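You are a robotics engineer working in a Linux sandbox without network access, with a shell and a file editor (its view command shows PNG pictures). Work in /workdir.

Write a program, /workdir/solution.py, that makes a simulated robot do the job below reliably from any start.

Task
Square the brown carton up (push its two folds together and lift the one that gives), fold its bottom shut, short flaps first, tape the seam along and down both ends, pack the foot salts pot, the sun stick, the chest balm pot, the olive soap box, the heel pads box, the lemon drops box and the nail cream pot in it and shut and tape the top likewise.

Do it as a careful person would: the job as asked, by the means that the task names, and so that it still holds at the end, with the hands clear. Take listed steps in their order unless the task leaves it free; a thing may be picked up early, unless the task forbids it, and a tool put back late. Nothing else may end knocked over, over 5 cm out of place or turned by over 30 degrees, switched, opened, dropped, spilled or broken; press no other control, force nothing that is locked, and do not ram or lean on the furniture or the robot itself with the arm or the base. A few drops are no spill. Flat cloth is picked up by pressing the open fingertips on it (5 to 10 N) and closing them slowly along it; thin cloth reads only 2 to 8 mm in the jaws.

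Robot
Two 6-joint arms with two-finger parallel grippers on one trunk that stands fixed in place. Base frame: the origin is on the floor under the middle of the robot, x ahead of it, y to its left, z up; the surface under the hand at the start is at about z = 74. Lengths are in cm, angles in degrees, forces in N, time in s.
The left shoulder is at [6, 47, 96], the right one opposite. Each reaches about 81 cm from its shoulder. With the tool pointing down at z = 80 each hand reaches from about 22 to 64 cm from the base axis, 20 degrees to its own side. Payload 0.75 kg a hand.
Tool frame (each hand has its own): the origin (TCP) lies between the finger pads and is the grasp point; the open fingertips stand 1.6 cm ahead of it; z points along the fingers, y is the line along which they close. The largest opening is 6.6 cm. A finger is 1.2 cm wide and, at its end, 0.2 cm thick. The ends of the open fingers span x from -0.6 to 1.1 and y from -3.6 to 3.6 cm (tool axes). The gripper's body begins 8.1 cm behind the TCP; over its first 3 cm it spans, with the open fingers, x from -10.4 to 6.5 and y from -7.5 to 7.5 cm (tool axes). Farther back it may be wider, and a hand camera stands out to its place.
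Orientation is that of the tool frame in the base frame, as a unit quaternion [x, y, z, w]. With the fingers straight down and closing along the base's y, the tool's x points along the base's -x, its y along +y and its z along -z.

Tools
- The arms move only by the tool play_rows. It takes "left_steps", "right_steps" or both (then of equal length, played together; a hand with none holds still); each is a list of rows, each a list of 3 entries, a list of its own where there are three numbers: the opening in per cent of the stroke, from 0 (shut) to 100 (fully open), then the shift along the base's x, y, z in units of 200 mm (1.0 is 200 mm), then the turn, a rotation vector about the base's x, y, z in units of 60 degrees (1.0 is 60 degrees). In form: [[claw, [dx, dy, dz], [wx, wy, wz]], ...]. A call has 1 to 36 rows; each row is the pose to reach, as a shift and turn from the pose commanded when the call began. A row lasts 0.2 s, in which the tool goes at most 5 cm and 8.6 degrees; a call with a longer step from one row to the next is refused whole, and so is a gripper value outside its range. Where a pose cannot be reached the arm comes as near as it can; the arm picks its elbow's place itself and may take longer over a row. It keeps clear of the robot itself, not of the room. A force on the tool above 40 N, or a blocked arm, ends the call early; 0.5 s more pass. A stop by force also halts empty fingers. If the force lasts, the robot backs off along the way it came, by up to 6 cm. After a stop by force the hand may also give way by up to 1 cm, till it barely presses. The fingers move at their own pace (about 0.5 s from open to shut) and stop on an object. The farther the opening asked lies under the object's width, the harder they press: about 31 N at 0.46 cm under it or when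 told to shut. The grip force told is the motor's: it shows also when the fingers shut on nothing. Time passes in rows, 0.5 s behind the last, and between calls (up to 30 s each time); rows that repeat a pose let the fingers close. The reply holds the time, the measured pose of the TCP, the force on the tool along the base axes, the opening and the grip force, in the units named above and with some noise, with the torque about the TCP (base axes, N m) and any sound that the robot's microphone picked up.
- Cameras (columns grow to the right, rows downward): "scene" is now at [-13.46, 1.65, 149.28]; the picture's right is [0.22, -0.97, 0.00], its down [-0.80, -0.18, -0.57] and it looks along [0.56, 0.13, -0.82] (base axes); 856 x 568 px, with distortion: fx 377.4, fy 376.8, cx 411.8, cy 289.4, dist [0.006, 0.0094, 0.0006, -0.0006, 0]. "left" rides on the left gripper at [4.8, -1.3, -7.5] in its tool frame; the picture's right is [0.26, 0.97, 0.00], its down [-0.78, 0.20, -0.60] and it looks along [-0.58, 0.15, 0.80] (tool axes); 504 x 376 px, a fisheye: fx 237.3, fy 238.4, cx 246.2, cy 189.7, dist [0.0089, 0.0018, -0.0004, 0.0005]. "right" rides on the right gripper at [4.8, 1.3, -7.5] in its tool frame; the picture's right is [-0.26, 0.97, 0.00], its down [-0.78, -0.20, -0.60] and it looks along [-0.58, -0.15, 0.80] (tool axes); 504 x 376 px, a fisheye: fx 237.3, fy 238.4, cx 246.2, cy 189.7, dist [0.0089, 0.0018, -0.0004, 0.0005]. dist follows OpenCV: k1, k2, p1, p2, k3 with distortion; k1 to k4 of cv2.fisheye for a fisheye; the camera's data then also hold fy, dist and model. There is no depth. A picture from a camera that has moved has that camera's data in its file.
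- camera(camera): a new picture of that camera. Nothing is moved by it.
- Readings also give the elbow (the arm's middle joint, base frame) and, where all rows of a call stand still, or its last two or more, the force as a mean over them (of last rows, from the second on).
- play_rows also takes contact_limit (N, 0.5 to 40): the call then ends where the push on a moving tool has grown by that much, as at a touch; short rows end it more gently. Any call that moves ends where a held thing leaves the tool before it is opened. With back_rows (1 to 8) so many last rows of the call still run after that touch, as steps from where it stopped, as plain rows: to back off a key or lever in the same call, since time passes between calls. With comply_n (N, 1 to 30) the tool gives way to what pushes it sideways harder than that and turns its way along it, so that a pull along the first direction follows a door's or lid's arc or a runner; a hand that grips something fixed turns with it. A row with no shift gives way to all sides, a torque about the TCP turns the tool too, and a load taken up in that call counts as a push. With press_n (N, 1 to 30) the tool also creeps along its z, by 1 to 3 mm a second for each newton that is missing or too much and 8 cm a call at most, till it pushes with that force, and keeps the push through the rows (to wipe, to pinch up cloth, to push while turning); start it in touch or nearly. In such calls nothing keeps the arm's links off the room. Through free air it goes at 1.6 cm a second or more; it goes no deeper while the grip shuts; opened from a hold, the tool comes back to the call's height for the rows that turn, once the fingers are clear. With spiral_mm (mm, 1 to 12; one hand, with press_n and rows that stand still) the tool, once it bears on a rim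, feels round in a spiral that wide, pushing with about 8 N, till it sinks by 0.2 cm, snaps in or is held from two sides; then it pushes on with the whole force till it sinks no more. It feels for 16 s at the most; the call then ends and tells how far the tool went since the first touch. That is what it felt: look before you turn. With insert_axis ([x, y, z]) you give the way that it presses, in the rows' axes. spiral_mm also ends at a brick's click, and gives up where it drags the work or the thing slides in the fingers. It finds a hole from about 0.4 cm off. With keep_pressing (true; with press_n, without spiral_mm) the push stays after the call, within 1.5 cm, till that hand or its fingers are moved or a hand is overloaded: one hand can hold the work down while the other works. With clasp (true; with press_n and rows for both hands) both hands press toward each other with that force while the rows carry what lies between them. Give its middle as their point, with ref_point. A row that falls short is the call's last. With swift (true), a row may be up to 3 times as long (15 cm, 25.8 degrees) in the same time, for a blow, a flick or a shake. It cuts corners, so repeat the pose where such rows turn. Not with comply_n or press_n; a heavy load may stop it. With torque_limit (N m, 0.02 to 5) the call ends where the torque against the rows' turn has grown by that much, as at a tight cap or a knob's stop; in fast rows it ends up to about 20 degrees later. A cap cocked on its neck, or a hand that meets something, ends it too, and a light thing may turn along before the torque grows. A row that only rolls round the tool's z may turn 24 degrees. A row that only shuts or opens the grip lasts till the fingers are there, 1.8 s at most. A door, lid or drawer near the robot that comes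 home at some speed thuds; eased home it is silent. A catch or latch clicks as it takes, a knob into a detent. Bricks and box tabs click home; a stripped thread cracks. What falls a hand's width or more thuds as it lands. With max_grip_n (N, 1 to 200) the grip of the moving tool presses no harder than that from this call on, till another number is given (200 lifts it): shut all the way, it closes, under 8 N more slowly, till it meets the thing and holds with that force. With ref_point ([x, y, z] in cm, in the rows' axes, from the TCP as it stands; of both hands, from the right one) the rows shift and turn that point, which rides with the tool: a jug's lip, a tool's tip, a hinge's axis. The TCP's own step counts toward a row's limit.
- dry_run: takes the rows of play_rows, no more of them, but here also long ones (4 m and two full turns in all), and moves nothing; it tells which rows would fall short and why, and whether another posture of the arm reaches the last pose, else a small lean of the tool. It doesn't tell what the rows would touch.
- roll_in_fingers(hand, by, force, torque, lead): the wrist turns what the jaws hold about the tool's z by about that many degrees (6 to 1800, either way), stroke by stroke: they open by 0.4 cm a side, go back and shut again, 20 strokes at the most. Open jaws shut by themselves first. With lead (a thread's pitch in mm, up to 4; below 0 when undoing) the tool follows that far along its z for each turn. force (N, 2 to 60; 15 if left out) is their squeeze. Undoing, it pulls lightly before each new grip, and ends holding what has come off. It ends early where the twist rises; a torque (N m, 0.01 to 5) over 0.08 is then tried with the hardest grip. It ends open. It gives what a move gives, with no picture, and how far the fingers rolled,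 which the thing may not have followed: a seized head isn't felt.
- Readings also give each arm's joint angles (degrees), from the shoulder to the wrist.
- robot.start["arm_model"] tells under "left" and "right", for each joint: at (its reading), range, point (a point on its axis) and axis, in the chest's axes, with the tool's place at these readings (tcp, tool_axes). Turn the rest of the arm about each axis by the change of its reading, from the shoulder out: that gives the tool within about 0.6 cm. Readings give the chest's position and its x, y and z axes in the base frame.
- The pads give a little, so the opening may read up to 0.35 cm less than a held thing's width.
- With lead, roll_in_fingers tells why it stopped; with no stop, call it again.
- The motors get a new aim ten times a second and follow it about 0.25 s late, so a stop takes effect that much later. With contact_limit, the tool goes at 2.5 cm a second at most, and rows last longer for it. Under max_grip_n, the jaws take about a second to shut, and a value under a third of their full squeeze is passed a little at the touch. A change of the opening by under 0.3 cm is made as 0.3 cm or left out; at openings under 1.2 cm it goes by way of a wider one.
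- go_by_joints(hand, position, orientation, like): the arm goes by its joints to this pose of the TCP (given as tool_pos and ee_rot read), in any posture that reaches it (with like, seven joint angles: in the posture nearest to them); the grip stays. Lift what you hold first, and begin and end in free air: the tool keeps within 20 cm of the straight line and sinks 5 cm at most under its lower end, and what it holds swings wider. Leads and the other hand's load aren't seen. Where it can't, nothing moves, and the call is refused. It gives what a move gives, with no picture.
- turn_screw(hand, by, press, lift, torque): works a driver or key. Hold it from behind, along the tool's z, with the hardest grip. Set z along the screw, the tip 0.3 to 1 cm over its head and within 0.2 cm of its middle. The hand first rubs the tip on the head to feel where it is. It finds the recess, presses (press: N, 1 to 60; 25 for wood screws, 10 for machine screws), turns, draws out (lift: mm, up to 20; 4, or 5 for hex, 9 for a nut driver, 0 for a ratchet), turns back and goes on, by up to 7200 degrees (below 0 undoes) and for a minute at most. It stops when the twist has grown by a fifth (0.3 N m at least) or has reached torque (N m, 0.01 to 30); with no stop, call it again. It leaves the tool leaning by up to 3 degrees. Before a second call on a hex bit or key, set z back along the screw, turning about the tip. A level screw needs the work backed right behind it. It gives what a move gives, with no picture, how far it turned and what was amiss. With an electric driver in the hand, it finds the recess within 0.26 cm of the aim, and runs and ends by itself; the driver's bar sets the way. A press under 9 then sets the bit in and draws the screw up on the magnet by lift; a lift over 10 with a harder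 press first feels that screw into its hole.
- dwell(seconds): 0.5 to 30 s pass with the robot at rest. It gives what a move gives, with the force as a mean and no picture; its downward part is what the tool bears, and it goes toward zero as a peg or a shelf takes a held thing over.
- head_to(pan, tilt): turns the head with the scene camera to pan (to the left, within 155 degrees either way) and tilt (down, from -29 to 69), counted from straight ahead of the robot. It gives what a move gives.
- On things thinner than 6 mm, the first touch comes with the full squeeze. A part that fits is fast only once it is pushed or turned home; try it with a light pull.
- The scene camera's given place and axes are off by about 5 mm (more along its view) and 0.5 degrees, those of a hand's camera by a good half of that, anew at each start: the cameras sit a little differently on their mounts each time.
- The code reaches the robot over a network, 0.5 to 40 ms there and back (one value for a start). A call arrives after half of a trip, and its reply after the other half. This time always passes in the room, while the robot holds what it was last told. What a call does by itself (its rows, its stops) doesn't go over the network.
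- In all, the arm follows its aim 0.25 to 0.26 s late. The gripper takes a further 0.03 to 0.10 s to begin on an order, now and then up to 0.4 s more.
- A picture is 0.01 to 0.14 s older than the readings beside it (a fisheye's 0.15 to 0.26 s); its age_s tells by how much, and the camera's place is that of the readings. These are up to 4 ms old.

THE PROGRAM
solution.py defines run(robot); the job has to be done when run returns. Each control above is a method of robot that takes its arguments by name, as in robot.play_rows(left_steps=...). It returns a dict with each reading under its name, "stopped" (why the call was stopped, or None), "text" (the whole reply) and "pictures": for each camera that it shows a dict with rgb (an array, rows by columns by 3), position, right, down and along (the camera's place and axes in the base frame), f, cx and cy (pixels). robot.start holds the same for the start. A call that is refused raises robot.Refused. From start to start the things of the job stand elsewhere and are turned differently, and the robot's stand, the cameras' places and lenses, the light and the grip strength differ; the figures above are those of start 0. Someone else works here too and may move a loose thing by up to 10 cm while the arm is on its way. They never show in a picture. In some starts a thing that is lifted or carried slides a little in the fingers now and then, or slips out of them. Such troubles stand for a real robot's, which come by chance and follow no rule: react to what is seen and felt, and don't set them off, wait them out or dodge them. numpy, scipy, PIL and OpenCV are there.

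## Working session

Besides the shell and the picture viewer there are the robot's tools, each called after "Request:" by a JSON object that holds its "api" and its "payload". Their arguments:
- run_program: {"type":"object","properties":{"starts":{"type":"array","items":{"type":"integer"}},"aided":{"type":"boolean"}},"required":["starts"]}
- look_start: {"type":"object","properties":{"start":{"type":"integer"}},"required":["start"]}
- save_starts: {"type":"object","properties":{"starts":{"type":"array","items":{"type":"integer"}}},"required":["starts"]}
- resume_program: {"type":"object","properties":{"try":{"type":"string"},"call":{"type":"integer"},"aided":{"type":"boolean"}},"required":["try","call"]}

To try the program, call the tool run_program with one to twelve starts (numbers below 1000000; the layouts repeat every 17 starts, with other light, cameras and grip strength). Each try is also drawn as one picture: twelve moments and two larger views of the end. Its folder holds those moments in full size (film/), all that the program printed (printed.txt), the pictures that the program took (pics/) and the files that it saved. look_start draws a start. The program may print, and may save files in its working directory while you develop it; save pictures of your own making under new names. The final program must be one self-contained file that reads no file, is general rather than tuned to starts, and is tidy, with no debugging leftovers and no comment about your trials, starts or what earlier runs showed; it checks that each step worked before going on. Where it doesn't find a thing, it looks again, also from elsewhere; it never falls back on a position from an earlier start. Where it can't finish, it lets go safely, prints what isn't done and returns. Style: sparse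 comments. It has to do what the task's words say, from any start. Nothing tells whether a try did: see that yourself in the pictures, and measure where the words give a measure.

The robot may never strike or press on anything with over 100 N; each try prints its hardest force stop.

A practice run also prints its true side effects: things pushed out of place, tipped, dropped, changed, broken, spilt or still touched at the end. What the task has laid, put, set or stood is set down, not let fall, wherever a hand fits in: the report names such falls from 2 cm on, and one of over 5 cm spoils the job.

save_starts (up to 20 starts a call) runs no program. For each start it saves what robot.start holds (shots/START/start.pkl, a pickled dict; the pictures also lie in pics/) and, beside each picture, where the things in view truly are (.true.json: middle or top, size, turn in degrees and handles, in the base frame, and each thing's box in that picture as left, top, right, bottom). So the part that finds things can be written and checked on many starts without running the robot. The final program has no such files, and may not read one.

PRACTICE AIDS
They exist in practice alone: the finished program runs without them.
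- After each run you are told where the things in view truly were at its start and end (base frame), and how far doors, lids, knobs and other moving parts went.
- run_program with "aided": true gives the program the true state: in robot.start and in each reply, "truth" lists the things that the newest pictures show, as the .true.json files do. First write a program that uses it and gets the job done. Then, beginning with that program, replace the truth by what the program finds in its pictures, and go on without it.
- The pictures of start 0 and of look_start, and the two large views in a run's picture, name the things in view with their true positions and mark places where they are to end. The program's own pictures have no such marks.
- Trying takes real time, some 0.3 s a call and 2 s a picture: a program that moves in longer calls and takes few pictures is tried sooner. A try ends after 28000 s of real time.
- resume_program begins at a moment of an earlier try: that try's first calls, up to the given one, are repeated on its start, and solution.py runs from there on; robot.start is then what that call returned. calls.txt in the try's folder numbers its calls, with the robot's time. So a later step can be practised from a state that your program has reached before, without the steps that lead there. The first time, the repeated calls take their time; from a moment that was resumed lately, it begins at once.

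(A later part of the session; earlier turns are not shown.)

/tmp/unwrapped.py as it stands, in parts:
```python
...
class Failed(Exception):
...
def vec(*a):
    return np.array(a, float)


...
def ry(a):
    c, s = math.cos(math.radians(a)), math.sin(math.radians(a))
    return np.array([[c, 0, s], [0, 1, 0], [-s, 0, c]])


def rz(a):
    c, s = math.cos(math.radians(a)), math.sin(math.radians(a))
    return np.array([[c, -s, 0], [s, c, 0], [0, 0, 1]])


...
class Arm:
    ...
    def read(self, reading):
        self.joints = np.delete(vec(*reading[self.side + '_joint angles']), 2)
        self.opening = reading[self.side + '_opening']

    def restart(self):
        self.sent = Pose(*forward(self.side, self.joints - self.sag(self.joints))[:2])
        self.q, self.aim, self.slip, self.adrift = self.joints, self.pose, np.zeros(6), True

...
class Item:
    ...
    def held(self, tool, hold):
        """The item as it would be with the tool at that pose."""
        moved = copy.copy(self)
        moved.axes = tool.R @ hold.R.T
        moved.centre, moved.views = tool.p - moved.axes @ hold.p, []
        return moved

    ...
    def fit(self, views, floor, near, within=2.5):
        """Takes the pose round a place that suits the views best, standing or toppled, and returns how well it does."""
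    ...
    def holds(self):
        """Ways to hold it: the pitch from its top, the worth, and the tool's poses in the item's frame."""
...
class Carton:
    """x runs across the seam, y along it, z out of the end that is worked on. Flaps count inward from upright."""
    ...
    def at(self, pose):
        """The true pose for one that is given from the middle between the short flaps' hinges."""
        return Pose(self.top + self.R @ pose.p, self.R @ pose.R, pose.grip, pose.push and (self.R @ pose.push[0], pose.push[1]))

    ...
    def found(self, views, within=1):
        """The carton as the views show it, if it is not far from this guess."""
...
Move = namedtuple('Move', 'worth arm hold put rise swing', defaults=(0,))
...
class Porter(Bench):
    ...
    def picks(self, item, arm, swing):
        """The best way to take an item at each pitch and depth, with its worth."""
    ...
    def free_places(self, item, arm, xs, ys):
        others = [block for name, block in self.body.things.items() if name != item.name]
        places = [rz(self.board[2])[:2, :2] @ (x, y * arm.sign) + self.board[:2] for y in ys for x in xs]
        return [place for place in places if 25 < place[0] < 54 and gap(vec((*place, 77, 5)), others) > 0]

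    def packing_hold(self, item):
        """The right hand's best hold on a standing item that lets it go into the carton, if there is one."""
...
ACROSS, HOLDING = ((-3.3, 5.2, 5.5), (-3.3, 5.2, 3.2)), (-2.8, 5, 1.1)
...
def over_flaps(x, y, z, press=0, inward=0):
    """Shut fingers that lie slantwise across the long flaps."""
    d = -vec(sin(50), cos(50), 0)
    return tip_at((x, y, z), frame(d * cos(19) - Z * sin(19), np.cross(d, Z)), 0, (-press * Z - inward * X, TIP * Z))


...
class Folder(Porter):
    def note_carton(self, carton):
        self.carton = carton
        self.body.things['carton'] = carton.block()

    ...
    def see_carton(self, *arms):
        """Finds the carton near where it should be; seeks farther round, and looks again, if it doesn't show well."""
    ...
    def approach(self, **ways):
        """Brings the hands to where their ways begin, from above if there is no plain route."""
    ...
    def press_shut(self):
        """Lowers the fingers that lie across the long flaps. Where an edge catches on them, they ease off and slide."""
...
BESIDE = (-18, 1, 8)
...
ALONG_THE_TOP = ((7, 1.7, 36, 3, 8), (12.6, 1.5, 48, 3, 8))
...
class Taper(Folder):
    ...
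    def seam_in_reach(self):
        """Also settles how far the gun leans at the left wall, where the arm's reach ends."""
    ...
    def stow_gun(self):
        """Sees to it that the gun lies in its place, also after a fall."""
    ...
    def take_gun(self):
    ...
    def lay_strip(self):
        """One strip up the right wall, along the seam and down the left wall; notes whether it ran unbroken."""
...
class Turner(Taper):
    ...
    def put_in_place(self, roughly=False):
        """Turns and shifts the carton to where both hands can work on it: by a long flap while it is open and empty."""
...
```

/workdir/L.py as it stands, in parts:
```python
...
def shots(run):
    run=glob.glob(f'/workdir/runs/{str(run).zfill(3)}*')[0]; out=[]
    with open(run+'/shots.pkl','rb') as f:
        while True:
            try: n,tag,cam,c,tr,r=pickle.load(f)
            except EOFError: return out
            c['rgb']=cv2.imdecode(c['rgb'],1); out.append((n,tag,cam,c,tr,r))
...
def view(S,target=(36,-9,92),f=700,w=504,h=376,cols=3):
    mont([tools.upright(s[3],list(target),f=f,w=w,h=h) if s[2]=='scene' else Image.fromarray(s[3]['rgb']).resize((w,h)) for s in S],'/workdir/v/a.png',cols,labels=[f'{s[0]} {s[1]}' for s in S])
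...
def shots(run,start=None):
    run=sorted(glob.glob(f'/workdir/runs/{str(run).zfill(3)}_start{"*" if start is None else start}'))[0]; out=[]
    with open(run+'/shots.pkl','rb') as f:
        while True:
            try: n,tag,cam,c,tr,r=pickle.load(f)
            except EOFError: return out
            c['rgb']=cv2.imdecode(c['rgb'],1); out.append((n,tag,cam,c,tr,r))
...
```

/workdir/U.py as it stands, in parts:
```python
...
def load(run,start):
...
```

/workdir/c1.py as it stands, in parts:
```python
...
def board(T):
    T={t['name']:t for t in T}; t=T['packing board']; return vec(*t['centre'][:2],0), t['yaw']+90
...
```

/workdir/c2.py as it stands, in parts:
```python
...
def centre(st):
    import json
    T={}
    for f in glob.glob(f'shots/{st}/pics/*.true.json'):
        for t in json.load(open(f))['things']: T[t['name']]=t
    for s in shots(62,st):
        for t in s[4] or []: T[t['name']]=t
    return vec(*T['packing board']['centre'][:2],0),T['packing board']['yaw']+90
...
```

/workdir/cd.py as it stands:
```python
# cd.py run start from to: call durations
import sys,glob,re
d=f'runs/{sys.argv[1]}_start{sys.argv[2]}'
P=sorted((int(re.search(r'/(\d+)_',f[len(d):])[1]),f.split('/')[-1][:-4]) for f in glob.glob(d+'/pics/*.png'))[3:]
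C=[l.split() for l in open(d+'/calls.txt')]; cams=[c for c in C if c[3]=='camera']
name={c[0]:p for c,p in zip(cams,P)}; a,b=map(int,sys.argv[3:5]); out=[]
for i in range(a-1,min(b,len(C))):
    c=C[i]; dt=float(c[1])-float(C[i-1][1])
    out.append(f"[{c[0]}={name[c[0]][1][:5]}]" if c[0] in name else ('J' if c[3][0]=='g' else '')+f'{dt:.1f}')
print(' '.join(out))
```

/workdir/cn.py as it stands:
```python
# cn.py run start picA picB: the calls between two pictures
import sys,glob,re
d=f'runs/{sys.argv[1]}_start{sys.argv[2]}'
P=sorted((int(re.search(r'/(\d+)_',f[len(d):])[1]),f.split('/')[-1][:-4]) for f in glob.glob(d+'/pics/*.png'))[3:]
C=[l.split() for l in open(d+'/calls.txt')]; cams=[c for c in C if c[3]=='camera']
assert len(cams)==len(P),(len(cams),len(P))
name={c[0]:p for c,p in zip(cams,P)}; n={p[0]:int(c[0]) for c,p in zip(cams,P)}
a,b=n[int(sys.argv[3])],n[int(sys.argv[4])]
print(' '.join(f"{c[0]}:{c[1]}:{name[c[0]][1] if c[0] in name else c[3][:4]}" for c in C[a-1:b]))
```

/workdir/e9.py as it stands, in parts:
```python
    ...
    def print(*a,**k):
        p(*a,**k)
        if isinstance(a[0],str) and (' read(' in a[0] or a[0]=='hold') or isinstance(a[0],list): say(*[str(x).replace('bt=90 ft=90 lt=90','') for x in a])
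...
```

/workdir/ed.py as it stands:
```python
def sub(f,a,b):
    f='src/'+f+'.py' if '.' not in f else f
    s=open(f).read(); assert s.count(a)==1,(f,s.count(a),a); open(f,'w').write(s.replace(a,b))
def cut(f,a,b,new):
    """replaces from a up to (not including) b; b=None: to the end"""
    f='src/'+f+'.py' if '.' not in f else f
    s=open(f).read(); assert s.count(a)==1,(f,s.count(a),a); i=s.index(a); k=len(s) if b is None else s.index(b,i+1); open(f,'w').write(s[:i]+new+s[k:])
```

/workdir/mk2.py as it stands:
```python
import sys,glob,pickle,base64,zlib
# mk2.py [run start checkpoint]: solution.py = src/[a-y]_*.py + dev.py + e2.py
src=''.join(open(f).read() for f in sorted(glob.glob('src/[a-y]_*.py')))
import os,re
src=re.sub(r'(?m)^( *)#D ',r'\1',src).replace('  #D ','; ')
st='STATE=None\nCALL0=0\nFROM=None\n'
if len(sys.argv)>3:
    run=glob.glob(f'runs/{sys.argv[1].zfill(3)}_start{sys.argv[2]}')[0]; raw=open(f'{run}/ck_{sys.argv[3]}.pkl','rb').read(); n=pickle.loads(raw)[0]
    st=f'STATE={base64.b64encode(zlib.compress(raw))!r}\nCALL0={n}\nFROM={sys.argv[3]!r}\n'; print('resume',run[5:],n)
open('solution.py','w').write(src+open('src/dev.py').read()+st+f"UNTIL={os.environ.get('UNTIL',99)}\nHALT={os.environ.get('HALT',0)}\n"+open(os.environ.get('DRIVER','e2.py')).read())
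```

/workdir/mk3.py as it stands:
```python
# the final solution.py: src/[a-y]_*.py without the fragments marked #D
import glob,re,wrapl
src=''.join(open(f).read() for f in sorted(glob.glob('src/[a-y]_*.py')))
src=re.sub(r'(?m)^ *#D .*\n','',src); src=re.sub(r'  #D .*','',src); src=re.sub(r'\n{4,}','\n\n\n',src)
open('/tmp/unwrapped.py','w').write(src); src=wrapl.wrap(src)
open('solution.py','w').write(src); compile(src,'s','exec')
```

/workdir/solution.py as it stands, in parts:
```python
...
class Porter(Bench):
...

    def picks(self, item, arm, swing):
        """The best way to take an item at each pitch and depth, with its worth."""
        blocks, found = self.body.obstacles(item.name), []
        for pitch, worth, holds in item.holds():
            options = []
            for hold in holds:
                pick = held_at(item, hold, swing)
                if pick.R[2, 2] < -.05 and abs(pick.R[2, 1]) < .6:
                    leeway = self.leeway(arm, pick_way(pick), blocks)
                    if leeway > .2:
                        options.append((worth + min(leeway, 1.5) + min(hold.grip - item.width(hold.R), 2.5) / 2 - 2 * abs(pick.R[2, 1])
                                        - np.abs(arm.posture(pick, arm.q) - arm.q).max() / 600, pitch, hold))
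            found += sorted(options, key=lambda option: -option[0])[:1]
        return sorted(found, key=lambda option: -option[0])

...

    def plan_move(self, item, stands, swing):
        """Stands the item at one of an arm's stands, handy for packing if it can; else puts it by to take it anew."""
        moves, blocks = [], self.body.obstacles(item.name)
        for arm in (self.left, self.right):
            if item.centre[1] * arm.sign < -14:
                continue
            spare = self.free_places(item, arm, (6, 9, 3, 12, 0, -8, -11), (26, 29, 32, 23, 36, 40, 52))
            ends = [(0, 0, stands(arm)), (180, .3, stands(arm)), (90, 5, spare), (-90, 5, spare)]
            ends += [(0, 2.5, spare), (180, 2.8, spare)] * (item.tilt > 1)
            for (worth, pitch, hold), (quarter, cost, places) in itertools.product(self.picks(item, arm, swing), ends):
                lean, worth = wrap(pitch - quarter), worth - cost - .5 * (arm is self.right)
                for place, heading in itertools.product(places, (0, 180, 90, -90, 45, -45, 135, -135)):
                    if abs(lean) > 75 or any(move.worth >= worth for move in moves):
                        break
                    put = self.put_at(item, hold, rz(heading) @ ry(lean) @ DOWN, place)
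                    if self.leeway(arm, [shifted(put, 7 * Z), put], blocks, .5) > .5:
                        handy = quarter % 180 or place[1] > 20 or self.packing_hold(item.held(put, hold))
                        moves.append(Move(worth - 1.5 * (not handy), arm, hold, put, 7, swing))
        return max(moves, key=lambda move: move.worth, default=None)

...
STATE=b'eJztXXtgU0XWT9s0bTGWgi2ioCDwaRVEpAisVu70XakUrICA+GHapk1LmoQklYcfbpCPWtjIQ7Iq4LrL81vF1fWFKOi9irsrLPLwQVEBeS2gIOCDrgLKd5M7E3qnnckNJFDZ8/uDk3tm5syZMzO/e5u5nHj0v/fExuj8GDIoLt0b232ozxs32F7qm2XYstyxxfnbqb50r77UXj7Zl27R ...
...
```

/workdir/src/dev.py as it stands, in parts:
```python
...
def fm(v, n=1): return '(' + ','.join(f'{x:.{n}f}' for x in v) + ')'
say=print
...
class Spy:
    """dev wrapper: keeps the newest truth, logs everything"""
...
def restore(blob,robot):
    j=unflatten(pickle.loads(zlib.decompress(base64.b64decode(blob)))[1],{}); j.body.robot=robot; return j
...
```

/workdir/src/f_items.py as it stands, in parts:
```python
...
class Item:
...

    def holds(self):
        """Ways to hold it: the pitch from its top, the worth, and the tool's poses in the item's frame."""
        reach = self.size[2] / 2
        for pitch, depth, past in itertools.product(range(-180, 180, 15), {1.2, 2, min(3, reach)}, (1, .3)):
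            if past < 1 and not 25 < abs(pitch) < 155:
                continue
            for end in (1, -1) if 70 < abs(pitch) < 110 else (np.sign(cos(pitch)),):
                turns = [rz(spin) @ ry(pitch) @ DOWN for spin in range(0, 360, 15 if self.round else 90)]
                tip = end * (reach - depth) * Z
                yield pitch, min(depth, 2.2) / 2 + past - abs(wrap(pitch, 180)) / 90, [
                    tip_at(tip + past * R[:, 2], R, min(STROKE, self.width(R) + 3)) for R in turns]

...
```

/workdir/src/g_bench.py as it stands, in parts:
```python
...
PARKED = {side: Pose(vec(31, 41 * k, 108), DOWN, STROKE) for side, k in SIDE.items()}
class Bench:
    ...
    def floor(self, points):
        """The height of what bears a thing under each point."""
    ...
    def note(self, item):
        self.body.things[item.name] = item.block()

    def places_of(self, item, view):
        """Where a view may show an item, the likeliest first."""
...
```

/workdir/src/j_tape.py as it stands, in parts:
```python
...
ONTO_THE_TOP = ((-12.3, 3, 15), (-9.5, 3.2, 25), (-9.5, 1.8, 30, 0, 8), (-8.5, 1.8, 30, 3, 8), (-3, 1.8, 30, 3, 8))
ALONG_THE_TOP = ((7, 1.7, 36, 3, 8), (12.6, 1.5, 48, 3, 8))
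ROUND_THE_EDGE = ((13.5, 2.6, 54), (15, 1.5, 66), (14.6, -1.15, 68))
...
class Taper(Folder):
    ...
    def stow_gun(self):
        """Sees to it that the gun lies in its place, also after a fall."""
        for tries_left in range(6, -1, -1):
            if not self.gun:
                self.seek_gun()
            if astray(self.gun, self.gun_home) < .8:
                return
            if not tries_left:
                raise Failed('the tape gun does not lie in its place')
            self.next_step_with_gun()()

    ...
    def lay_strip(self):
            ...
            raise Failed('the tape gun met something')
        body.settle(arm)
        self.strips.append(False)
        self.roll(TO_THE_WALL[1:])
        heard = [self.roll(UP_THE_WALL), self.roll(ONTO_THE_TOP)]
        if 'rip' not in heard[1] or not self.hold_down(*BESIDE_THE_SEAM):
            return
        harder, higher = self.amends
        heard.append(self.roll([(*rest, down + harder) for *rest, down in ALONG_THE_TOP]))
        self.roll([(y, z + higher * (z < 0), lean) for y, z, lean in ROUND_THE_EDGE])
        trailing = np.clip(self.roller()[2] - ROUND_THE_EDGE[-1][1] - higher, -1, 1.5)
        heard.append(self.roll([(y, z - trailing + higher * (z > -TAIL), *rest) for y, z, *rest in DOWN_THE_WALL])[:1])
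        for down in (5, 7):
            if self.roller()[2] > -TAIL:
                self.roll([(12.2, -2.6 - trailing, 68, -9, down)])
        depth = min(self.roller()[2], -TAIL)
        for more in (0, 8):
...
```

View /workdir/v/a.png

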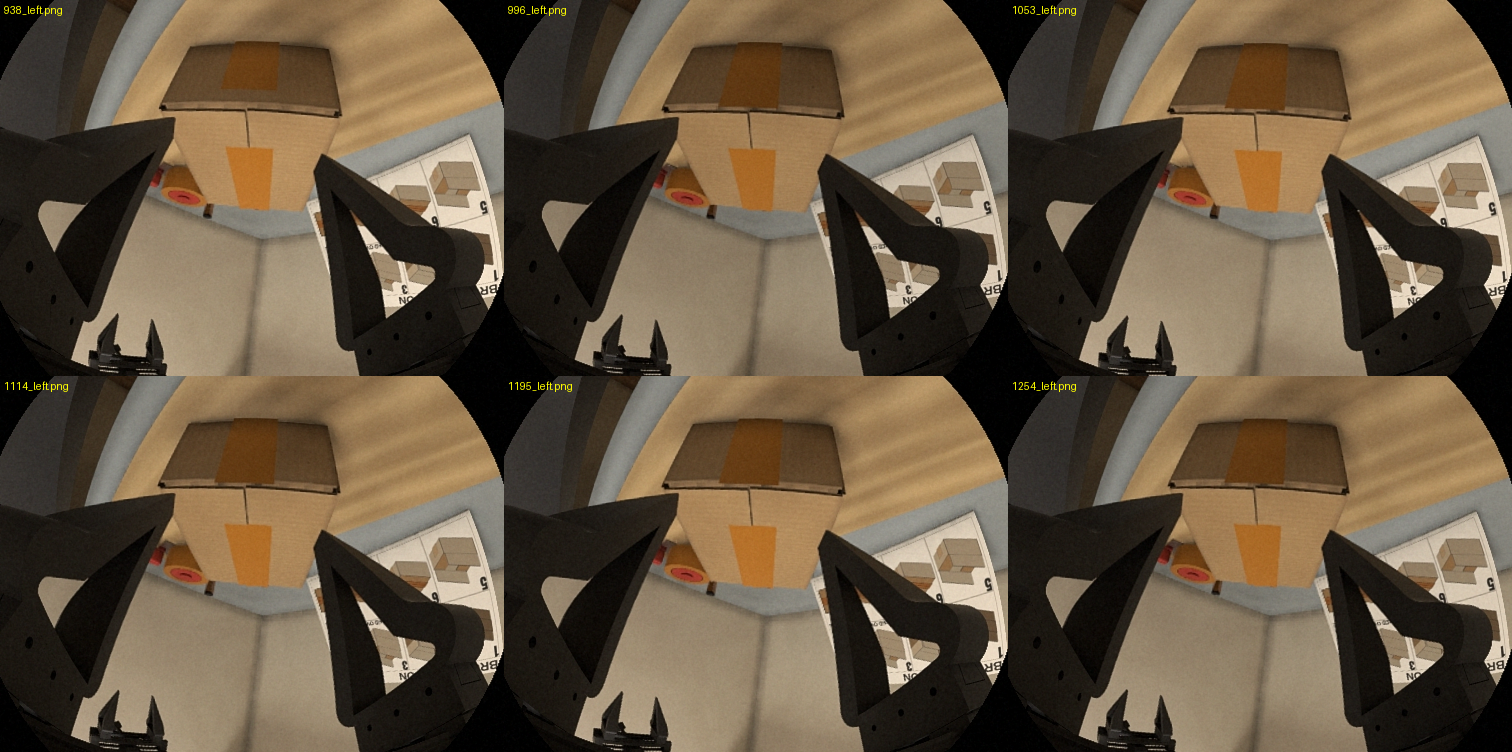

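```bash
cd /workdir && python - <<'E'
from ed import *
sub('f_items',"""    def holds(self):""","""    def holds(self, pitches):""")
sub('f_items',"""itertools.product(range(-180, 180, 15), {1.2""","""itertools.product(pitches, {1.2""")
sub('h_goods',"""    def picks(self, item, arm, swing):""","""    def picks(self, item, arm, swing, pitches=range(-180, 180, 15)):""")
sub('h_goods',"""in item.holds():""","""in item.holds(pitches):""")
sub('h_goods',"""                        handy = quarter % 180 or place[1] > 20 or self.packing_hold(item.held(put, hold))
                        moves.append(Move(worth - 1.5 * (not handy), arm, hold, put, 7, swing))
""","""                        moves.append(Move(worth - 1.5 * (not self.handy(item.held(put, hold), arm)), arm, hold, put, 7, swing))
""")
sub('h_goods',"""    def plan_move(self""","""    def handy(self, item, arm):
        \"\"\"Whether the next step can be taken with an item: to stand it up, to hand it over or to pack it.\"\"\"
        if item.tilt > 1:
            return bool(self.picks(item, arm, 0, (45, -45, 135, -135)))
        return item.centre[1] > 20 or self.packing_hold(item) is not None

    def plan_move(self""")
sub('h_goods',"""Stands the item at one of an arm's stands, handy for packing if it can; else""","""Stands the item at one of an arm's stands, handily if it can; else""")
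E
cat > t103.py <<'E'
from U import *
j,V=load(167,103)
c=Carton('upright',41.3,-12,45,0,(-50,0,-50,0)).found([V(683),V(684),V(685)]); print(fm(c[0].numbers),c[1]); j.note_carton(c[0])
for a in (j.left,j.right): a.q=PARKED[a.side] if isinstance(PARKED,dict) else vec(*PARKED)
sc=V(593)
for it in (j.items[k] for k in (5,0,1,3,4)):
    it.centre,it.axes=j.places_of(it,sc)[0]; it.known=True; j.note(it); print(it.name,fm(it.centre),round(it.tilt))
def chain(it):
    for _ in range(5):
        if j.packing_hold(it): return 'ok'
        t=time.time()
        between_arms = [vec(max(26, j.board[0] - 13) + x, y) for x, y in ((0, 9), (0, 11), (2, 11), (0, 7))]
        right = j.free_places(it, j.right, (-8, -11, 6, 9, 3, 12), (26, 29, 23))
        st=lambda arm: between_arms if arm is j.left else right
        mv=next(filter(None,(j.plan_move(it,st,s) for s in (0,10,-10,18,-18))),None)
        if not mv: return 'NONE'
        vars(it).update(vars(it.held(mv.put,mv.hold))); j.note(it); print('   ',mv.arm.side,fm(it.centre),fm(it.axes[:,2]),round(mv.worth,1),round(time.time()-t,1),'s',flush=True)
    return 'LOOP'
it=j.items[5]; it.fit([sc,V(596),V(599)],j.floor,it.centre); print(fm(it.centre),it.tilt); print(chain(it))
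for k,(x,y,yaw,spin) in ((5,(26.8,-27.3,0,0)),(5,(26.8,-27.3,34,0)),(5,(26,-20,0,90)),(5,(24,-5,0,0)),(5,(24,5,20,90)),(4,(26,-27,0,0)),(4,(45,-29,90,90)),(1,(26,-27,0,0)),(0,(26,-27,20,0)),(0,(25,-10,0,0)),(1,(56,-20,0,0)),(3,(28,10,-40,90))):
    it=j.items[k]; old=it.centre,it.axes
    it.axes=rz(yaw)@ry(90)@rz(spin); it.centre=vec(x,y,j.floor(vec(x,y,0))+np.abs(it.axes[2])@it.size/2); j.note(it); print(it.name,x,y,yaw,spin); print(chain(it),flush=True)
    if k!=5: it.centre,it.axes=old; j.note(it)
    else: del j.body.things[it.name]
E
grep -n "PARK" src/*.py | head -3; sed -n 19,26p src/g_bench.py; sed -i '/^for a in (j.left,j.right): a.q=PARKED/d' t103.py; (timeout 500 python -u t103.py > t103.out 2>&1 &)
```

```text
src/g_bench.py:5:PARKED = {side: Pose(vec(31, 41 * k, 108), DOWN, STROKE) for side, k in SIDE.items()}
src/g_bench.py:22:                self.body.travel(arm, PARKED[arm.side])
src/g_bench.py:25:                    self.body.travel(each, PARKED[each.side])
    def park(self, *arms):
        for arm in arms:
            try:
                self.body.travel(arm, PARKED[arm.side])
            except Failed:
                for each in (self.body.other(arm), arm):
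                    self.body.travel(each, PARKED[each.side])
```

Request:
{"api": "resume_program", "payload": {"try": "167_start108", "call": 830, "aided": true}}

```text
start 108: the program ran to its end; ended at 1449 s after 67 calls; force stops 0; side effects: pk carton front top is still touched; pk gun is still touched; picture: runs/168_start108/film.png
truly, at the start (base frame, cm): foot salts pot middle [55.7, 22.8, 78.6], turned -135.0 degrees; brown carton inside top [37.0, 7.1, 82.7], turned -89.0 degrees; sun stick middle [65.7, -12.4, 75.7], turned 92.0 degrees; chest balm pot middle [57.7, 14.1, 77.0], turned -12.0 degrees; olive soap box middle [43.5, 30.0, 78.6], turned 65.0 degrees; heel pads box middle [46.1, -26.4, 78.4], turned -89.0 degrees; lemon drops box middle [39.4, -24.2, 77.9], turned 48.0 degrees; nail cream pot middle [30.6, 22.7, 77.4], turned -53.0 degrees; brown carton back bottom flap middle [32.9, -8.0, 76.0], turned to 0.0 degrees (shut 90.0, open 0.0); brown carton back wall middle [41.8, -7.8, 76.0], turned to 178.0 degrees (shut 90.0, open 0.0); packing board middle [41.6, -0.3, 74.4], turned -89.0 degrees; brown carton back top flap middle [50.7, -7.6, 76.0], turned to 0.0 degrees (shut 90.0, open 0.0); brown carton front bottom flap middle [32.6, 7.0, 75.1], turned to 0.0 degrees (shut 90.0, open 0.0); brown carton left bottom flap middle [32.9, 10.6, 75.7], turned to 0.0 degrees (shut 90.0, open 0.0); brown carton left wall middle [41.4, 10.7, 75.7], turned to 2.0 degrees (shut 90.0, open 0.0); brown carton left top flap middle [49.9, 10.9, 75.7], turned to 0.0 degrees (shut 90.0, open 0.0)
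truly, at the end (base frame, cm): brown carton middle [47.0, -5.0, 80.1], turned -43.0 degrees; brown carton front top flap middle [44.4, -7.8, 85.2], turned to 90.3 degrees (shut 90.0, open 0.0); red tape gun middle [56.4, -25.3, 106.3], turned -32.0 degrees; brown carton left top flap middle [36.5, -5.6, 84.8], turned to 90.0 degrees (shut 90.0, open 0.0); brown carton back top flap middle [39.3, -13.6, 85.2], turned to 90.3 degrees (shut 90.0, open 0.0); brown carton right top flap middle [47.2, -15.7, 84.8], turned to 90.0 degrees (shut 90.0, open 0.0); packing board middle [41.7, -0.3, 74.4], turned -89.0 degrees; brown carton left wall middle [33.7, -3.1, 80.1], turned to 89.3 degrees (shut 90.0, open 0.0); brown carton right wall middle [50.0, -18.3, 80.1], turned to 89.3 degrees (shut 90.0, open 0.0); brown carton back wall middle [36.7, -16.4, 80.1], turned to 90.7 degrees (shut 90.0, open 0.0); carton leaflet middle [78.6, -1.7, 87.3], turned -78.0 degrees
truly, parts that move: brown carton back bottom flap turns from 90 (shut) to 0 (open) degrees: 0 at the start, -19 to 90.4 on the way, 90 at the end; brown carton back wall turns from 90 (shut) to 0 (open) degrees: 178 at the start, 46.4 to 178 on the way, 90.7 at the end; brown carton back top flap turns from 90 (shut) to 0 (open) degrees: 0 at the start, -98.4 to 90.3 on the way, 90.3 at the end; brown carton front bottom flap turns from 90 (shut) to 0 (open) degrees: 0 at the start, -17.4 to 90.3 on the way, 90 at the end; brown carton left bottom flap turns from 90 (shut) to 0 (open) degrees: 0 at the start, 0 to 111.7 on the way, 89.7 at the end; brown carton left wall turns from 90 (shut) to 0 (open) degrees: 2 at the start, 2 to 133.6 on the way, 89.3 at the end; brown carton left top flap turns from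 90 (shut) to 0 (open) degrees: 0 at the start, 0 to 101.8 on the way, 90 at the end; brown carton front top flap turns from 90 (shut) to 0 (open) degrees: 0 at the start, -85.8 to 90.4 on the way, 90.3 at the end
hold [-0.71  0.06  0.68] [-0.   -0.68 -0.05]
865 (-14.5, -4.2, 15) read(0.1,-14.3,-4.4) true(1.0,-13.7,-4.6) lean15 side0 droop41 box(0.0,0.0) 
868 (-11.8, -3, 15, 9) read(-0.2,-10.1,-3.4) true(0.4,-12.0,-3.5) lean19 side-1 droop41 box(0.0,0.0)  rip
870 (-12.5, 1, 15, 3) read(-0.1,-11.9,1.0) true(0.5,-11.8,0.7) lean16 side-0 droop41 box(0.0,0.0)  rip
872 (-3, 1.8, 30, 3, 8) read(-0.1,-2.1,1.5) true(0.1,-3.5,1.8) lean35 side-0 droop41 box(0.0,0.0)  rip rip
call 873
875 (2.0, 1.8, 33.0, 3.0, 8.0) read(-0.0,3.1,1.5) true(-0.0,1.8,1.8) lean37 side-0 droop40 box(0.0,0.0)  rip rip
   q (69,5,104,-55,43,50)
877 (5.0, 1.7, 34.8, 3.0, 8.0) read(-0.1,6.0,1.4) true(-0.2,4.7,1.8) lean39 side-0 droop40 box(0.0,0.0)  rip
   q (74,8,101,-56,48,52)
879 (7.0, 1.7, 36.0, 3.0, 8.0) read(0.0,7.9,1.4) true(-0.1,6.8,1.7) lean40 side-0 droop40 box(0.0,0.0)  rip
   q (77,11,98,-57,51,52)
881 (9.0, 1.6, 40.3, 3.0, 8.0) read(-0.1,10.1,1.3) true(-0.3,9.0,1.7) lean44 side-0 droop40 box(0.0,0.0)  rip
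   q (82,16,94,-59,57,53)
883 (10.5, 1.6, 43.5, 3.0, 8.0) read(-0.1,11.9,1.3) true(-0.3,10.5,1.8) lean47 side-0 droop40 box(0.0,0.0)  rip
   q (86,20,90,-60,61,54)
885 (11.5, 1.5, 45.6, 3.0, 8.0) read(-0.4,14.2,-0.2) true(-1.0,15.0,-1.0) lean38 side-1 droop39 box(0.0,0.0) 
   q (88,23,87,-60,64,57)
887 (12.6, 1.5, 48.0, 3.0, 8.0) read(-0.5,15.2,-0.5) true(-1.1,15.9,-1.4) lean40 side-2 droop39 box(0.0,0.0) 
   q (89,26,84,-60,66,56)
889 (14.6, np.float64(-1.15), 68) read(0.7,14.4,-0.1) true(0.2,14.8,-1.0) lean66 side-1 droop40 box(0.0,0.0) 
891 (12.2, np.float64(-3.471104632881139), 68, -9, 3) read(0.6,11.9,-2.6) true(0.4,13.2,-4.5) lean62 side-0 droop40 box(0.0,0.0)  rip
893 (14, np.float64(-2.5761176444510596), 38) read(0.3,13.8,-1.7) true(-0.8,16.8,-3.5) lean30 side-2 droop38 box(0.0,0.0)  snap
895 (17, 7, 25) read(0.2,16.6,7.2) true(-0.1,19.1,5.9) lean19 side-0 droop40 box(0.0,0.0) 
897 (-18, 7, 10) read(-0.5,-18.7,7.2) true(0.6,-17.2,6.7) lean9 side1 droop42 box(0.0,0.0)
```

```bash
cd /workdir && tail -n +5 t103.out
```

```text
(41.2,-11.9,44.7,0.0,-47.0,1.6,-49.3,-0.6) 122.08267853429253
lemon drops box (42.6,-56.2,76.2) 90
foot salts pot (45.0,40.8,77.2) 90
sun stick (50.2,-53.7,77.9) 0
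olive soap box (27.6,40.4,78.7) 0
heel pads box (34.4,-53.7,77.5) 0
(42.2,-56.1,76.5) 89.39865597339852
    right (29.4,-30.9,77.2) (-0.0,1.0,0.0) -3.1 0.2 s
    right (49.4,-28.2,77.9) (0.0,-0.0,-1.0) 1.0 0.7 s
    right (49.4,-28.2,77.9) (-0.0,0.0,-1.0) 3.1 0.1 s
ok
lemon drops box 26.8 -27.3 0 0
    right (29.4,-30.9,77.2) (-0.0,1.0,0.0) -2.4 0.4 s
    right (49.4,-28.2,77.9) (0.0,-0.0,-1.0) 1.0 0.7 s
    right (49.4,-28.2,77.9) (-0.0,0.0,-1.0) 3.1 0.1 s
ok
lemon drops box 26.8 -27.3 34 0
    right (49.4,-28.2,77.2) (-0.7,0.7,-0.0) -2.6 0.4 s
    right (29.4,-27.9,77.9) (-0.0,-0.0,-1.0) 0.7 0.5 s
    right (49.4,-28.2,77.9) (-0.0,0.0,-1.0) 3.6 0.1 s
ok
lemon drops box 26 -20 0 90
NONE
lemon drops box 24 -5 0 0
    left (44.2,23.9,77.2) (-1.0,0.0,-0.0) -2.2 0.5 s
    left (26.0,11.0,77.9) (-0.0,0.0,1.0) 3.8 0.2 s
ok
lemon drops box 24 5 20 90
    left (28.0,11.0,77.9) (0.0,-0.0,1.0) 2.7 0.4 s
ok
heel pads box 26 -27 0 0
    right (29.4,-30.9,77.4) (-0.0,1.0,0.0) -2.0 0.5 s
    right (49.4,-28.2,78.4) (0.0,-0.0,-1.0) 3.0 0.2 s
ok
heel pads box 45 -29 90 90
NONE
sun stick 26 -27 0 0
    right (29.4,-30.9,76.7) (-0.0,1.0,0.0) -2.6 0.7 s
    right (49.4,-28.2,78.8) (0.0,-0.0,-1.0) 2.4 0.4 s
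ok
foot salts pot 26 -27 20 0
    right (29.4,-30.9,77.2) (-0.0,1.0,0.0) -2.5 0.7 s
    right (49.4,-28.2,78.7) (0.0,-0.0,-1.0) 2.6 0.6 s
ok
foot salts pot 25 -10 0 0
NONE
sun stick 56 -20 0 0
    right (29.4,-30.9,77.1) (0.0,-1.0,0.0) -4.0 0.3 s
    right (49.4,-28.2,78.8) (0.0,-0.0,1.0) 3.1 0.4 s
ok
olive soap box 28 10 -40 90
    left (26.0,11.0,78.7) (-0.0,0.0,-1.0) 0.9 1.7 s
ok
```

```bash
cd /workdir; ls runs/168_start108 | tr '\n' ' '; python - <<'E'
from L import *
S=[s for s in shots(168) if s[2]=='scene'][-10:]
print([s[0] for s in S])
view(S[:9][0:1]+S[2:],target=(36,-7,86),f=1300)
E
python cd.py 167 108 802 816; python cd.py 167 108 860 875;  python cn.py 167 107 806 830 2>&1 | tail -1; python cd.py 167 107 770 790; python cd.py 167 106 748 768
```

```text
calls.txt ck_c839.pkl ck_top.pkl film film.png forces.pkl log.txt pics printed.txt shots.pkl solution.py [879, 881, 883, 885, 887, 889, 891, 893, 895, 897]
[802=847_s] 1.7 0.7 2.1 1.9 5.6 4.5 6.1 4.2 2.3 4.1 2.3 4.8 [815=860_s] 4.6
0.8 [861=906_s] 1.6 0.7 2.1 2.0 5.5 4.5 6.2 3.9 2.5 4.1 2.3 5.0 [874=919_s] 4.6
KeyError: 806
[770=813_s] 1.6 0.8 2.2 1.9 5.6 4.5 6.2 4.1 2.4 4.1 2.4 4.7 [783=826_s] 4.7 0.7 5.1 1.3 1.4 [789=832_s] [790=833_r]
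0.7 0.7 2.1 2.0 5.5 4.5 6.1 4.2 2.3 4.3 2.3 4.8 [760=804_s] 4.6 0.7 5.2 1.3 1.3 [766=810_s] [767=811_r] 6.5
```

View /workdir/v/a.png

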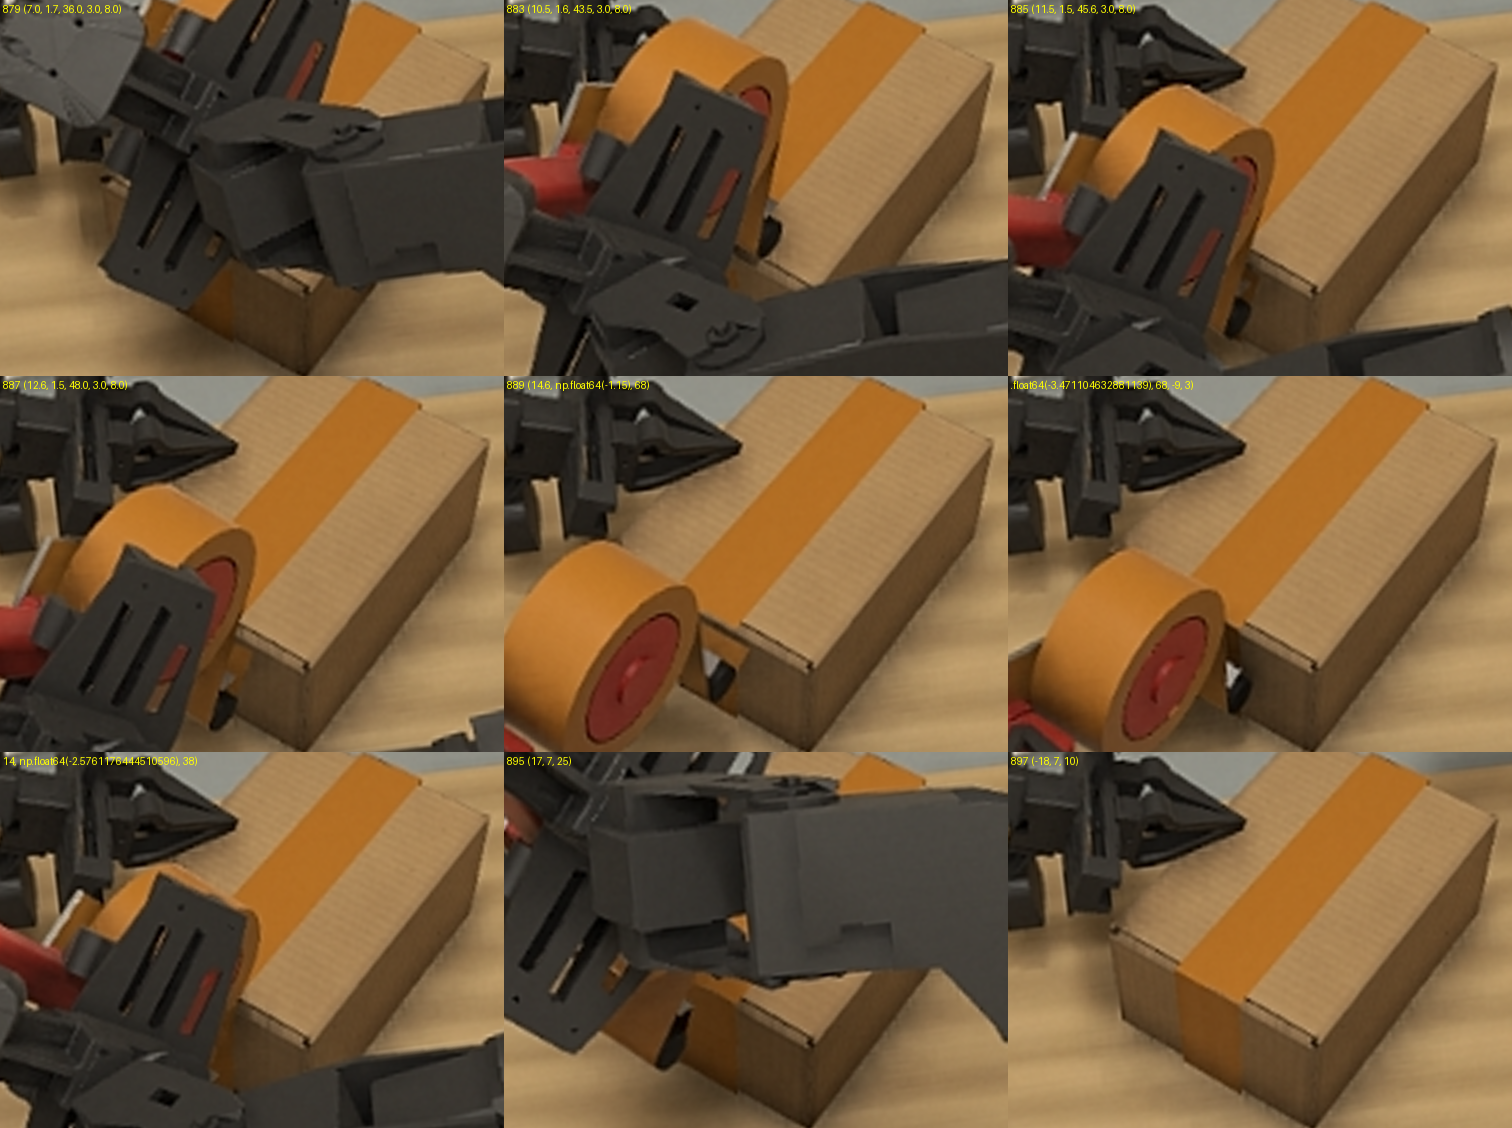

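```bash
cd /workdir && grep -n "strips\|amends" src/[a-y]_*.py | cut -c1-150; python - <<'E'
from ed import *
sub('j_tape',"""ALONG_THE_TOP = ((7, 1.7, 36, 3, 8), (12.6, 1.5, 48, 3, 8))""","""ALONG_THE_TOP = ((2, 1.8, 33, 3, 8), (5, 1.7, 35, 3, 8), (7, 1.7, 36, 3, 8), (9, 1.6, 40, 3, 8),
                 (10.5, 1.6, 43.5, 3, 8), (11.5, 1.5, 45.5, 3, 8), (12.6, 1.5, 48, 3, 8))""")
sub('j_tape',"""        heard.append(self.roll([(*rest, down + harder) for *rest, down in ALONG_THE_TOP]))""","""        heard.append([sound for *rest, down in ALONG_THE_TOP for sound in self.roll([(*rest, down + harder)])])""")
sub('j_tape',"""            if not tries_left:
                raise Failed('the seam does not get taped')""","""            if not tries_left or len(self.strips) > 6:
                raise Failed('the seam does not get taped')""")
E
cat > e9.py <<'E'
def run(robot):
    global JOB,print,ALONG_THE_TOP
    robot=Spy(robot); j=restore(STATE,robot); JOB=j; b=j.body
    for a in (j.left,j.right): a.read(robot.start); a.grip=a.opening; a.bias=np.zeros(6); a.restart()
    p=print
    def print(*a,**k):
        p(*a,**k)
        if isinstance(a[0],str) and (' read(' in a[0] or a[0]=='hold') or isinstance(a[0],list): say(*[str(x).replace('bt=90 ft=90 lt=90','').replace('np.float64','') for x in a])
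    j.see_carton(); j.stow_gun(); j.put_in_place()
    j.approach(left=[j.carton.at(over_flaps(*step)) for step in ((0, 3, 8), HOLDING)]); j.press_shut(); j.see_carton(j.right); j.seam_in_reach(); j.take_gun()
    roll=j.roll; new=ALONG_THE_TOP; ALONG_THE_TOP=new[-1:]
    j.roll=lambda steps,speed=.8: roll([new[2],new[-1]] if steps[0]==new[-1] else steps,speed)
    j.lay_strip(); j.roll([(17,7,25),(-18,7,10),BESIDE],2.5); del j.roll; ALONG_THE_TOP=new
    j.lay_strip(); j.roll([(17,7,25),(-18,7,10)],2.5); say(j.strips)
E
DRIVER=e9.py python mk2.py 167 108 u
```

```text
src/g_bench.py:16:        self.gun_views, self.gun_hold, self.steepest, self.strips = (), gun_hold(DROOP), 68, []
src/g_bench.py:17:        self.amends = np.zeros(2)
src/j_tape.py:370:        self.strips.append(False)
src/j_tape.py:375:        harder, higher = self.amends
src/j_tape.py:387:        self.strips[-1] = all('rip' in sounds and 'snap' not in sounds for sounds in heard)
src/j_tape.py:401:            self.amends = np.clip(self.amends + (1.5 * (not taped[-3]), .5 if taped[-1] else -.4), (0, -1.2), (3, 1))
src/j_tape.py:407:                taped = self.tape_seen()  #D print(self.strips, taped * 1)
src/j_tape.py:408:                if taped.all() and (any(self.strips) or len(self.strips) > 1):
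src/k_turn.py:69:            self.strips = []
resume 167_start108 830
```

Request:
{"api": "resume_program", "payload": {"try": "167_start108", "call": 830, "aided": true}}

```text
start 108: the program ran to its end; ended at 1493 s after 92 calls; force stops 0; side effects: pk carton front top is still touched; pk gun is still touched; picture: runs/169_start108/film.png
truly, at the start (base frame, cm): foot salts pot middle [55.7, 22.8, 78.6], turned -135.0 degrees; brown carton inside top [37.0, 7.1, 82.7], turned -89.0 degrees; sun stick middle [65.7, -12.4, 75.7], turned 92.0 degrees; chest balm pot middle [57.7, 14.1, 77.0], turned -12.0 degrees; olive soap box middle [43.5, 30.0, 78.6], turned 65.0 degrees; heel pads box middle [46.1, -26.4, 78.4], turned -89.0 degrees; lemon drops box middle [39.4, -24.2, 77.9], turned 48.0 degrees; nail cream pot middle [30.6, 22.7, 77.4], turned -53.0 degrees; brown carton back bottom flap middle [32.9, -8.0, 76.0], turned to 0.0 degrees (shut 90.0, open 0.0); brown carton back wall middle [41.8, -7.8, 76.0], turned to 178.0 degrees (shut 90.0, open 0.0); packing board middle [41.6, -0.3, 74.4], turned -89.0 degrees; brown carton back top flap middle [50.7, -7.6, 76.0], turned to 0.0 degrees (shut 90.0, open 0.0); brown carton front bottom flap middle [32.6, 7.0, 75.1], turned to 0.0 degrees (shut 90.0, open 0.0); brown carton left bottom flap middle [32.9, 10.6, 75.7], turned to 0.0 degrees (shut 90.0, open 0.0); brown carton left wall middle [41.4, 10.7, 75.7], turned to 2.0 degrees (shut 90.0, open 0.0); brown carton left top flap middle [49.9, 10.9, 75.7], turned to 0.0 degrees (shut 90.0, open 0.0)
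truly, at the end (base frame, cm): brown carton middle [47.0, -5.0, 80.1], turned -43.0 degrees; brown carton front top flap middle [44.4, -7.8, 85.2], turned to 90.2 degrees (shut 90.0, open 0.0); red tape gun middle [56.7, -25.2, 106.4], turned -26.0 degrees; brown carton left top flap middle [36.4, -5.6, 84.8], turned to 89.9 degrees (shut 90.0, open 0.0); brown carton right top flap middle [47.2, -15.7, 84.8], turned to 89.9 degrees (shut 90.0, open 0.0); brown carton back top flap middle [39.2, -13.6, 85.2], turned to 90.2 degrees (shut 90.0, open 0.0); packing board middle [41.6, -0.3, 74.4], turned -89.0 degrees; brown carton left wall middle [33.6, -3.1, 80.1], turned to 89.2 degrees (shut 90.0, open 0.0); brown carton right wall middle [50.0, -18.3, 80.1], turned to 89.2 degrees (shut 90.0, open 0.0); brown carton back wall middle [36.6, -16.4, 80.1], turned to 90.8 degrees (shut 90.0, open 0.0); carton leaflet middle [78.6, -1.7, 87.3], turned -78.0 degrees
truly, parts that move: brown carton back bottom flap turns from 90 (shut) to 0 (open) degrees: 0 at the start, 0 to 0 on the way, 0 at the end; brown carton back wall turns from 90 (shut) to 0 (open) degrees: 178 at the start, 90.7 to 178 on the way, 90.8 at the end; brown carton back top flap turns from 90 (shut) to 0 (open) degrees: 0 at the start, 0 to 90.3 on the way, 90.2 at the end; brown carton front bottom flap turns from 90 (shut) to 0 (open) degrees: 0 at the start, 0 to 0 on the way, 0 at the end; brown carton left bottom flap turns from 90 (shut) to 0 (open) degrees: 0 at the start, 0 to 0 on the way, 0 at the end; brown carton left wall turns from 90 (shut) to 0 (open) degrees: 2 at the start, 2 to 89.3 on the way, 89.2 at the end; brown carton left top flap turns from 90 (shut) to 0 (open) degrees: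 0 at the start, 0 to 90 on the way, 89.9 at the end; brown carton right top flap turns from 90 (shut) to 0 (open) degrees: 89.9 at the start, 89.9 to 90 on the way, 89.9 at the end
, 30, 3, 8) read(-0.2,-2.2,1.5) true(0.1,-3.7,1.9) lean35 side-0 droop41 box(0.0,0.0)  rip rip
875 (12.6, 1.5, 48, 3, 8) read(-0.8,15.1,-0.5) true(-1.0,15.8,-1.5) lean40 side-1 droop40 box(0.0,0.0)  rip rip rip
877 (14.6, (-1.15), 68) read(0.4,14.5,-0.0) true(0.1,14.7,-1.0) lean65 side-1 droop40 box(0.0,0.0) 
879 (12.2, (-3.534844965587001), 68, -9, 3) read(0.2,12.1,-2.8) true(0.1,13.2,-4.7) lean62 side-0 droop41 box(0.0,0.0)  snap rip snap rip
881 (14, (-2.786645203350645), 38) read(-0.0,13.8,-2.0) true(-0.7,16.9,-3.9) lean29 side-2 droop39 box(0.0,0.0)  snap rip snap
883 (17, 7, 25) read(-0.2,16.7,7.0) true(-0.5,19.2,5.7) lean19 side-1 droop40 box(0.0,0.0) 
885 (-18, 1, 8) read(-0.1,-18.2,1.4) true(1.2,-17.0,1.0) lean7 side2 droop43 box(0.0,0.0) 
hold [-1.33  0.11  0.53] [ 0.01 -2.42  1.29]
889 (-14.5, -4.2, 15) read(0.0,-14.4,-4.6) true(0.8,-13.6,-4.7) lean15 side-0 droop43 box(0.0,0.0) 
893 (-11.8, -3, 15, 9) read(0.0,-9.7,-3.5) true(0.8,-12.0,-3.6) lean19 side0 droop43 box(0.0,0.0)  rip
895 (-12.5, 1, 15, 3) read(-0.0,-11.6,0.8) true(0.8,-11.8,0.5) lean16 side1 droop43 box(0.0,0.0)  rip
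897 (-3, 1.8, 30, 3, 8) read(-0.1,-2.3,1.5) true(0.1,-3.5,1.7) lean34 side-0 droop42 box(0.0,0.0)  rip rip
900 (2, 1.8, 33, 3, (8.0)) read(-0.2,2.9,1.3) true(-0.0,1.6,1.7) lean37 side-0 droop42 box(0.0,0.0)  rip rip
902 (5, 1.7, 35, 3, (8.0)) read(-0.3,5.9,1.3) true(-0.0,4.5,1.8) lean40 side0 droop43 box(0.0,0.0)  rip
904 (7, 1.7, 36, 3, (8.0)) read(-0.3,8.0,1.3) true(-0.1,6.7,1.8) lean40 side0 droop43 box(0.0,0.0)  rip
906 (9, 1.6, 40, 3, (8.0)) read(-0.2,10.0,1.2) true(-0.2,8.5,1.8) lean45 side0 droop42 box(0.0,0.0)  rip
908 (10.5, 1.6, 43.5, 3, (8.0)) read(-0.2,11.6,1.1) true(-0.3,10.2,1.8) lean47 side0 droop42 box(0.0,0.0)  rip
910 (11.5, 1.5, 45.5, 3, (8.0)) read(-0.1,12.6,1.0) true(-0.3,11.2,1.8) lean49 side0 droop42 box(0.0,0.0) 
912 (12.6, 1.5, 48, 3, (8.0)) read(-0.6,15.0,-0.7) true(-0.6,15.2,-1.3) lean42 side-0 droop43 box(0.0,0.0) 
914 (14.6, (-1.15), 68) read(0.6,14.4,0.0) true(0.6,14.4,-0.4) lean67 side0 droop43 box(0.0,0.0) 
916 (12.2, (-3.575779214884224), 68, -9, 3) read(0.5,12.1,-2.6) true(0.5,13.2,-4.3) lean63 side1 droop43 box(0.0,0.0)  rip
918 (14, (-2.6297579853547006), 38) read(-0.0,13.6,-1.9) true(-0.9,16.4,-3.5) lean31 side-2 droop40 box(0.0,0.0)  snap
920 (17, 7, 25) read(0.0,16.4,7.0) true(0.5,18.7,5.9) lean20 side2 droop44 box(0.0,0.0) 
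922 (-18, 7, 10) read(-0.5,-18.6,7.1) true(1.3,-17.6,6.8) lean10 side3 droop46 box(0.0,0.0) 
[False, True]
```

```bash
cd /workdir && python mk3.py; python unused.py; python - <<'E'
from L import *
S=[s for s in shots(169) if s[2]=='scene' and (s[1].startswith('(-18') or s[1].startswith('(14.6') or s[1].startswith('(12.6'))]
S=[s for i,s in enumerate(S) if not i or s[1]!=S[i-1][1]]
view(S[:6],target=(36,-7,86),f=1300)
E
```

```text
unused local gun_likeness score 1124
unused local gun_likeness score 1126
unused def run 2826
[(100, 279), (110, 124), (120, 6), (130, 0), (140, 0), (150, 0)]
```

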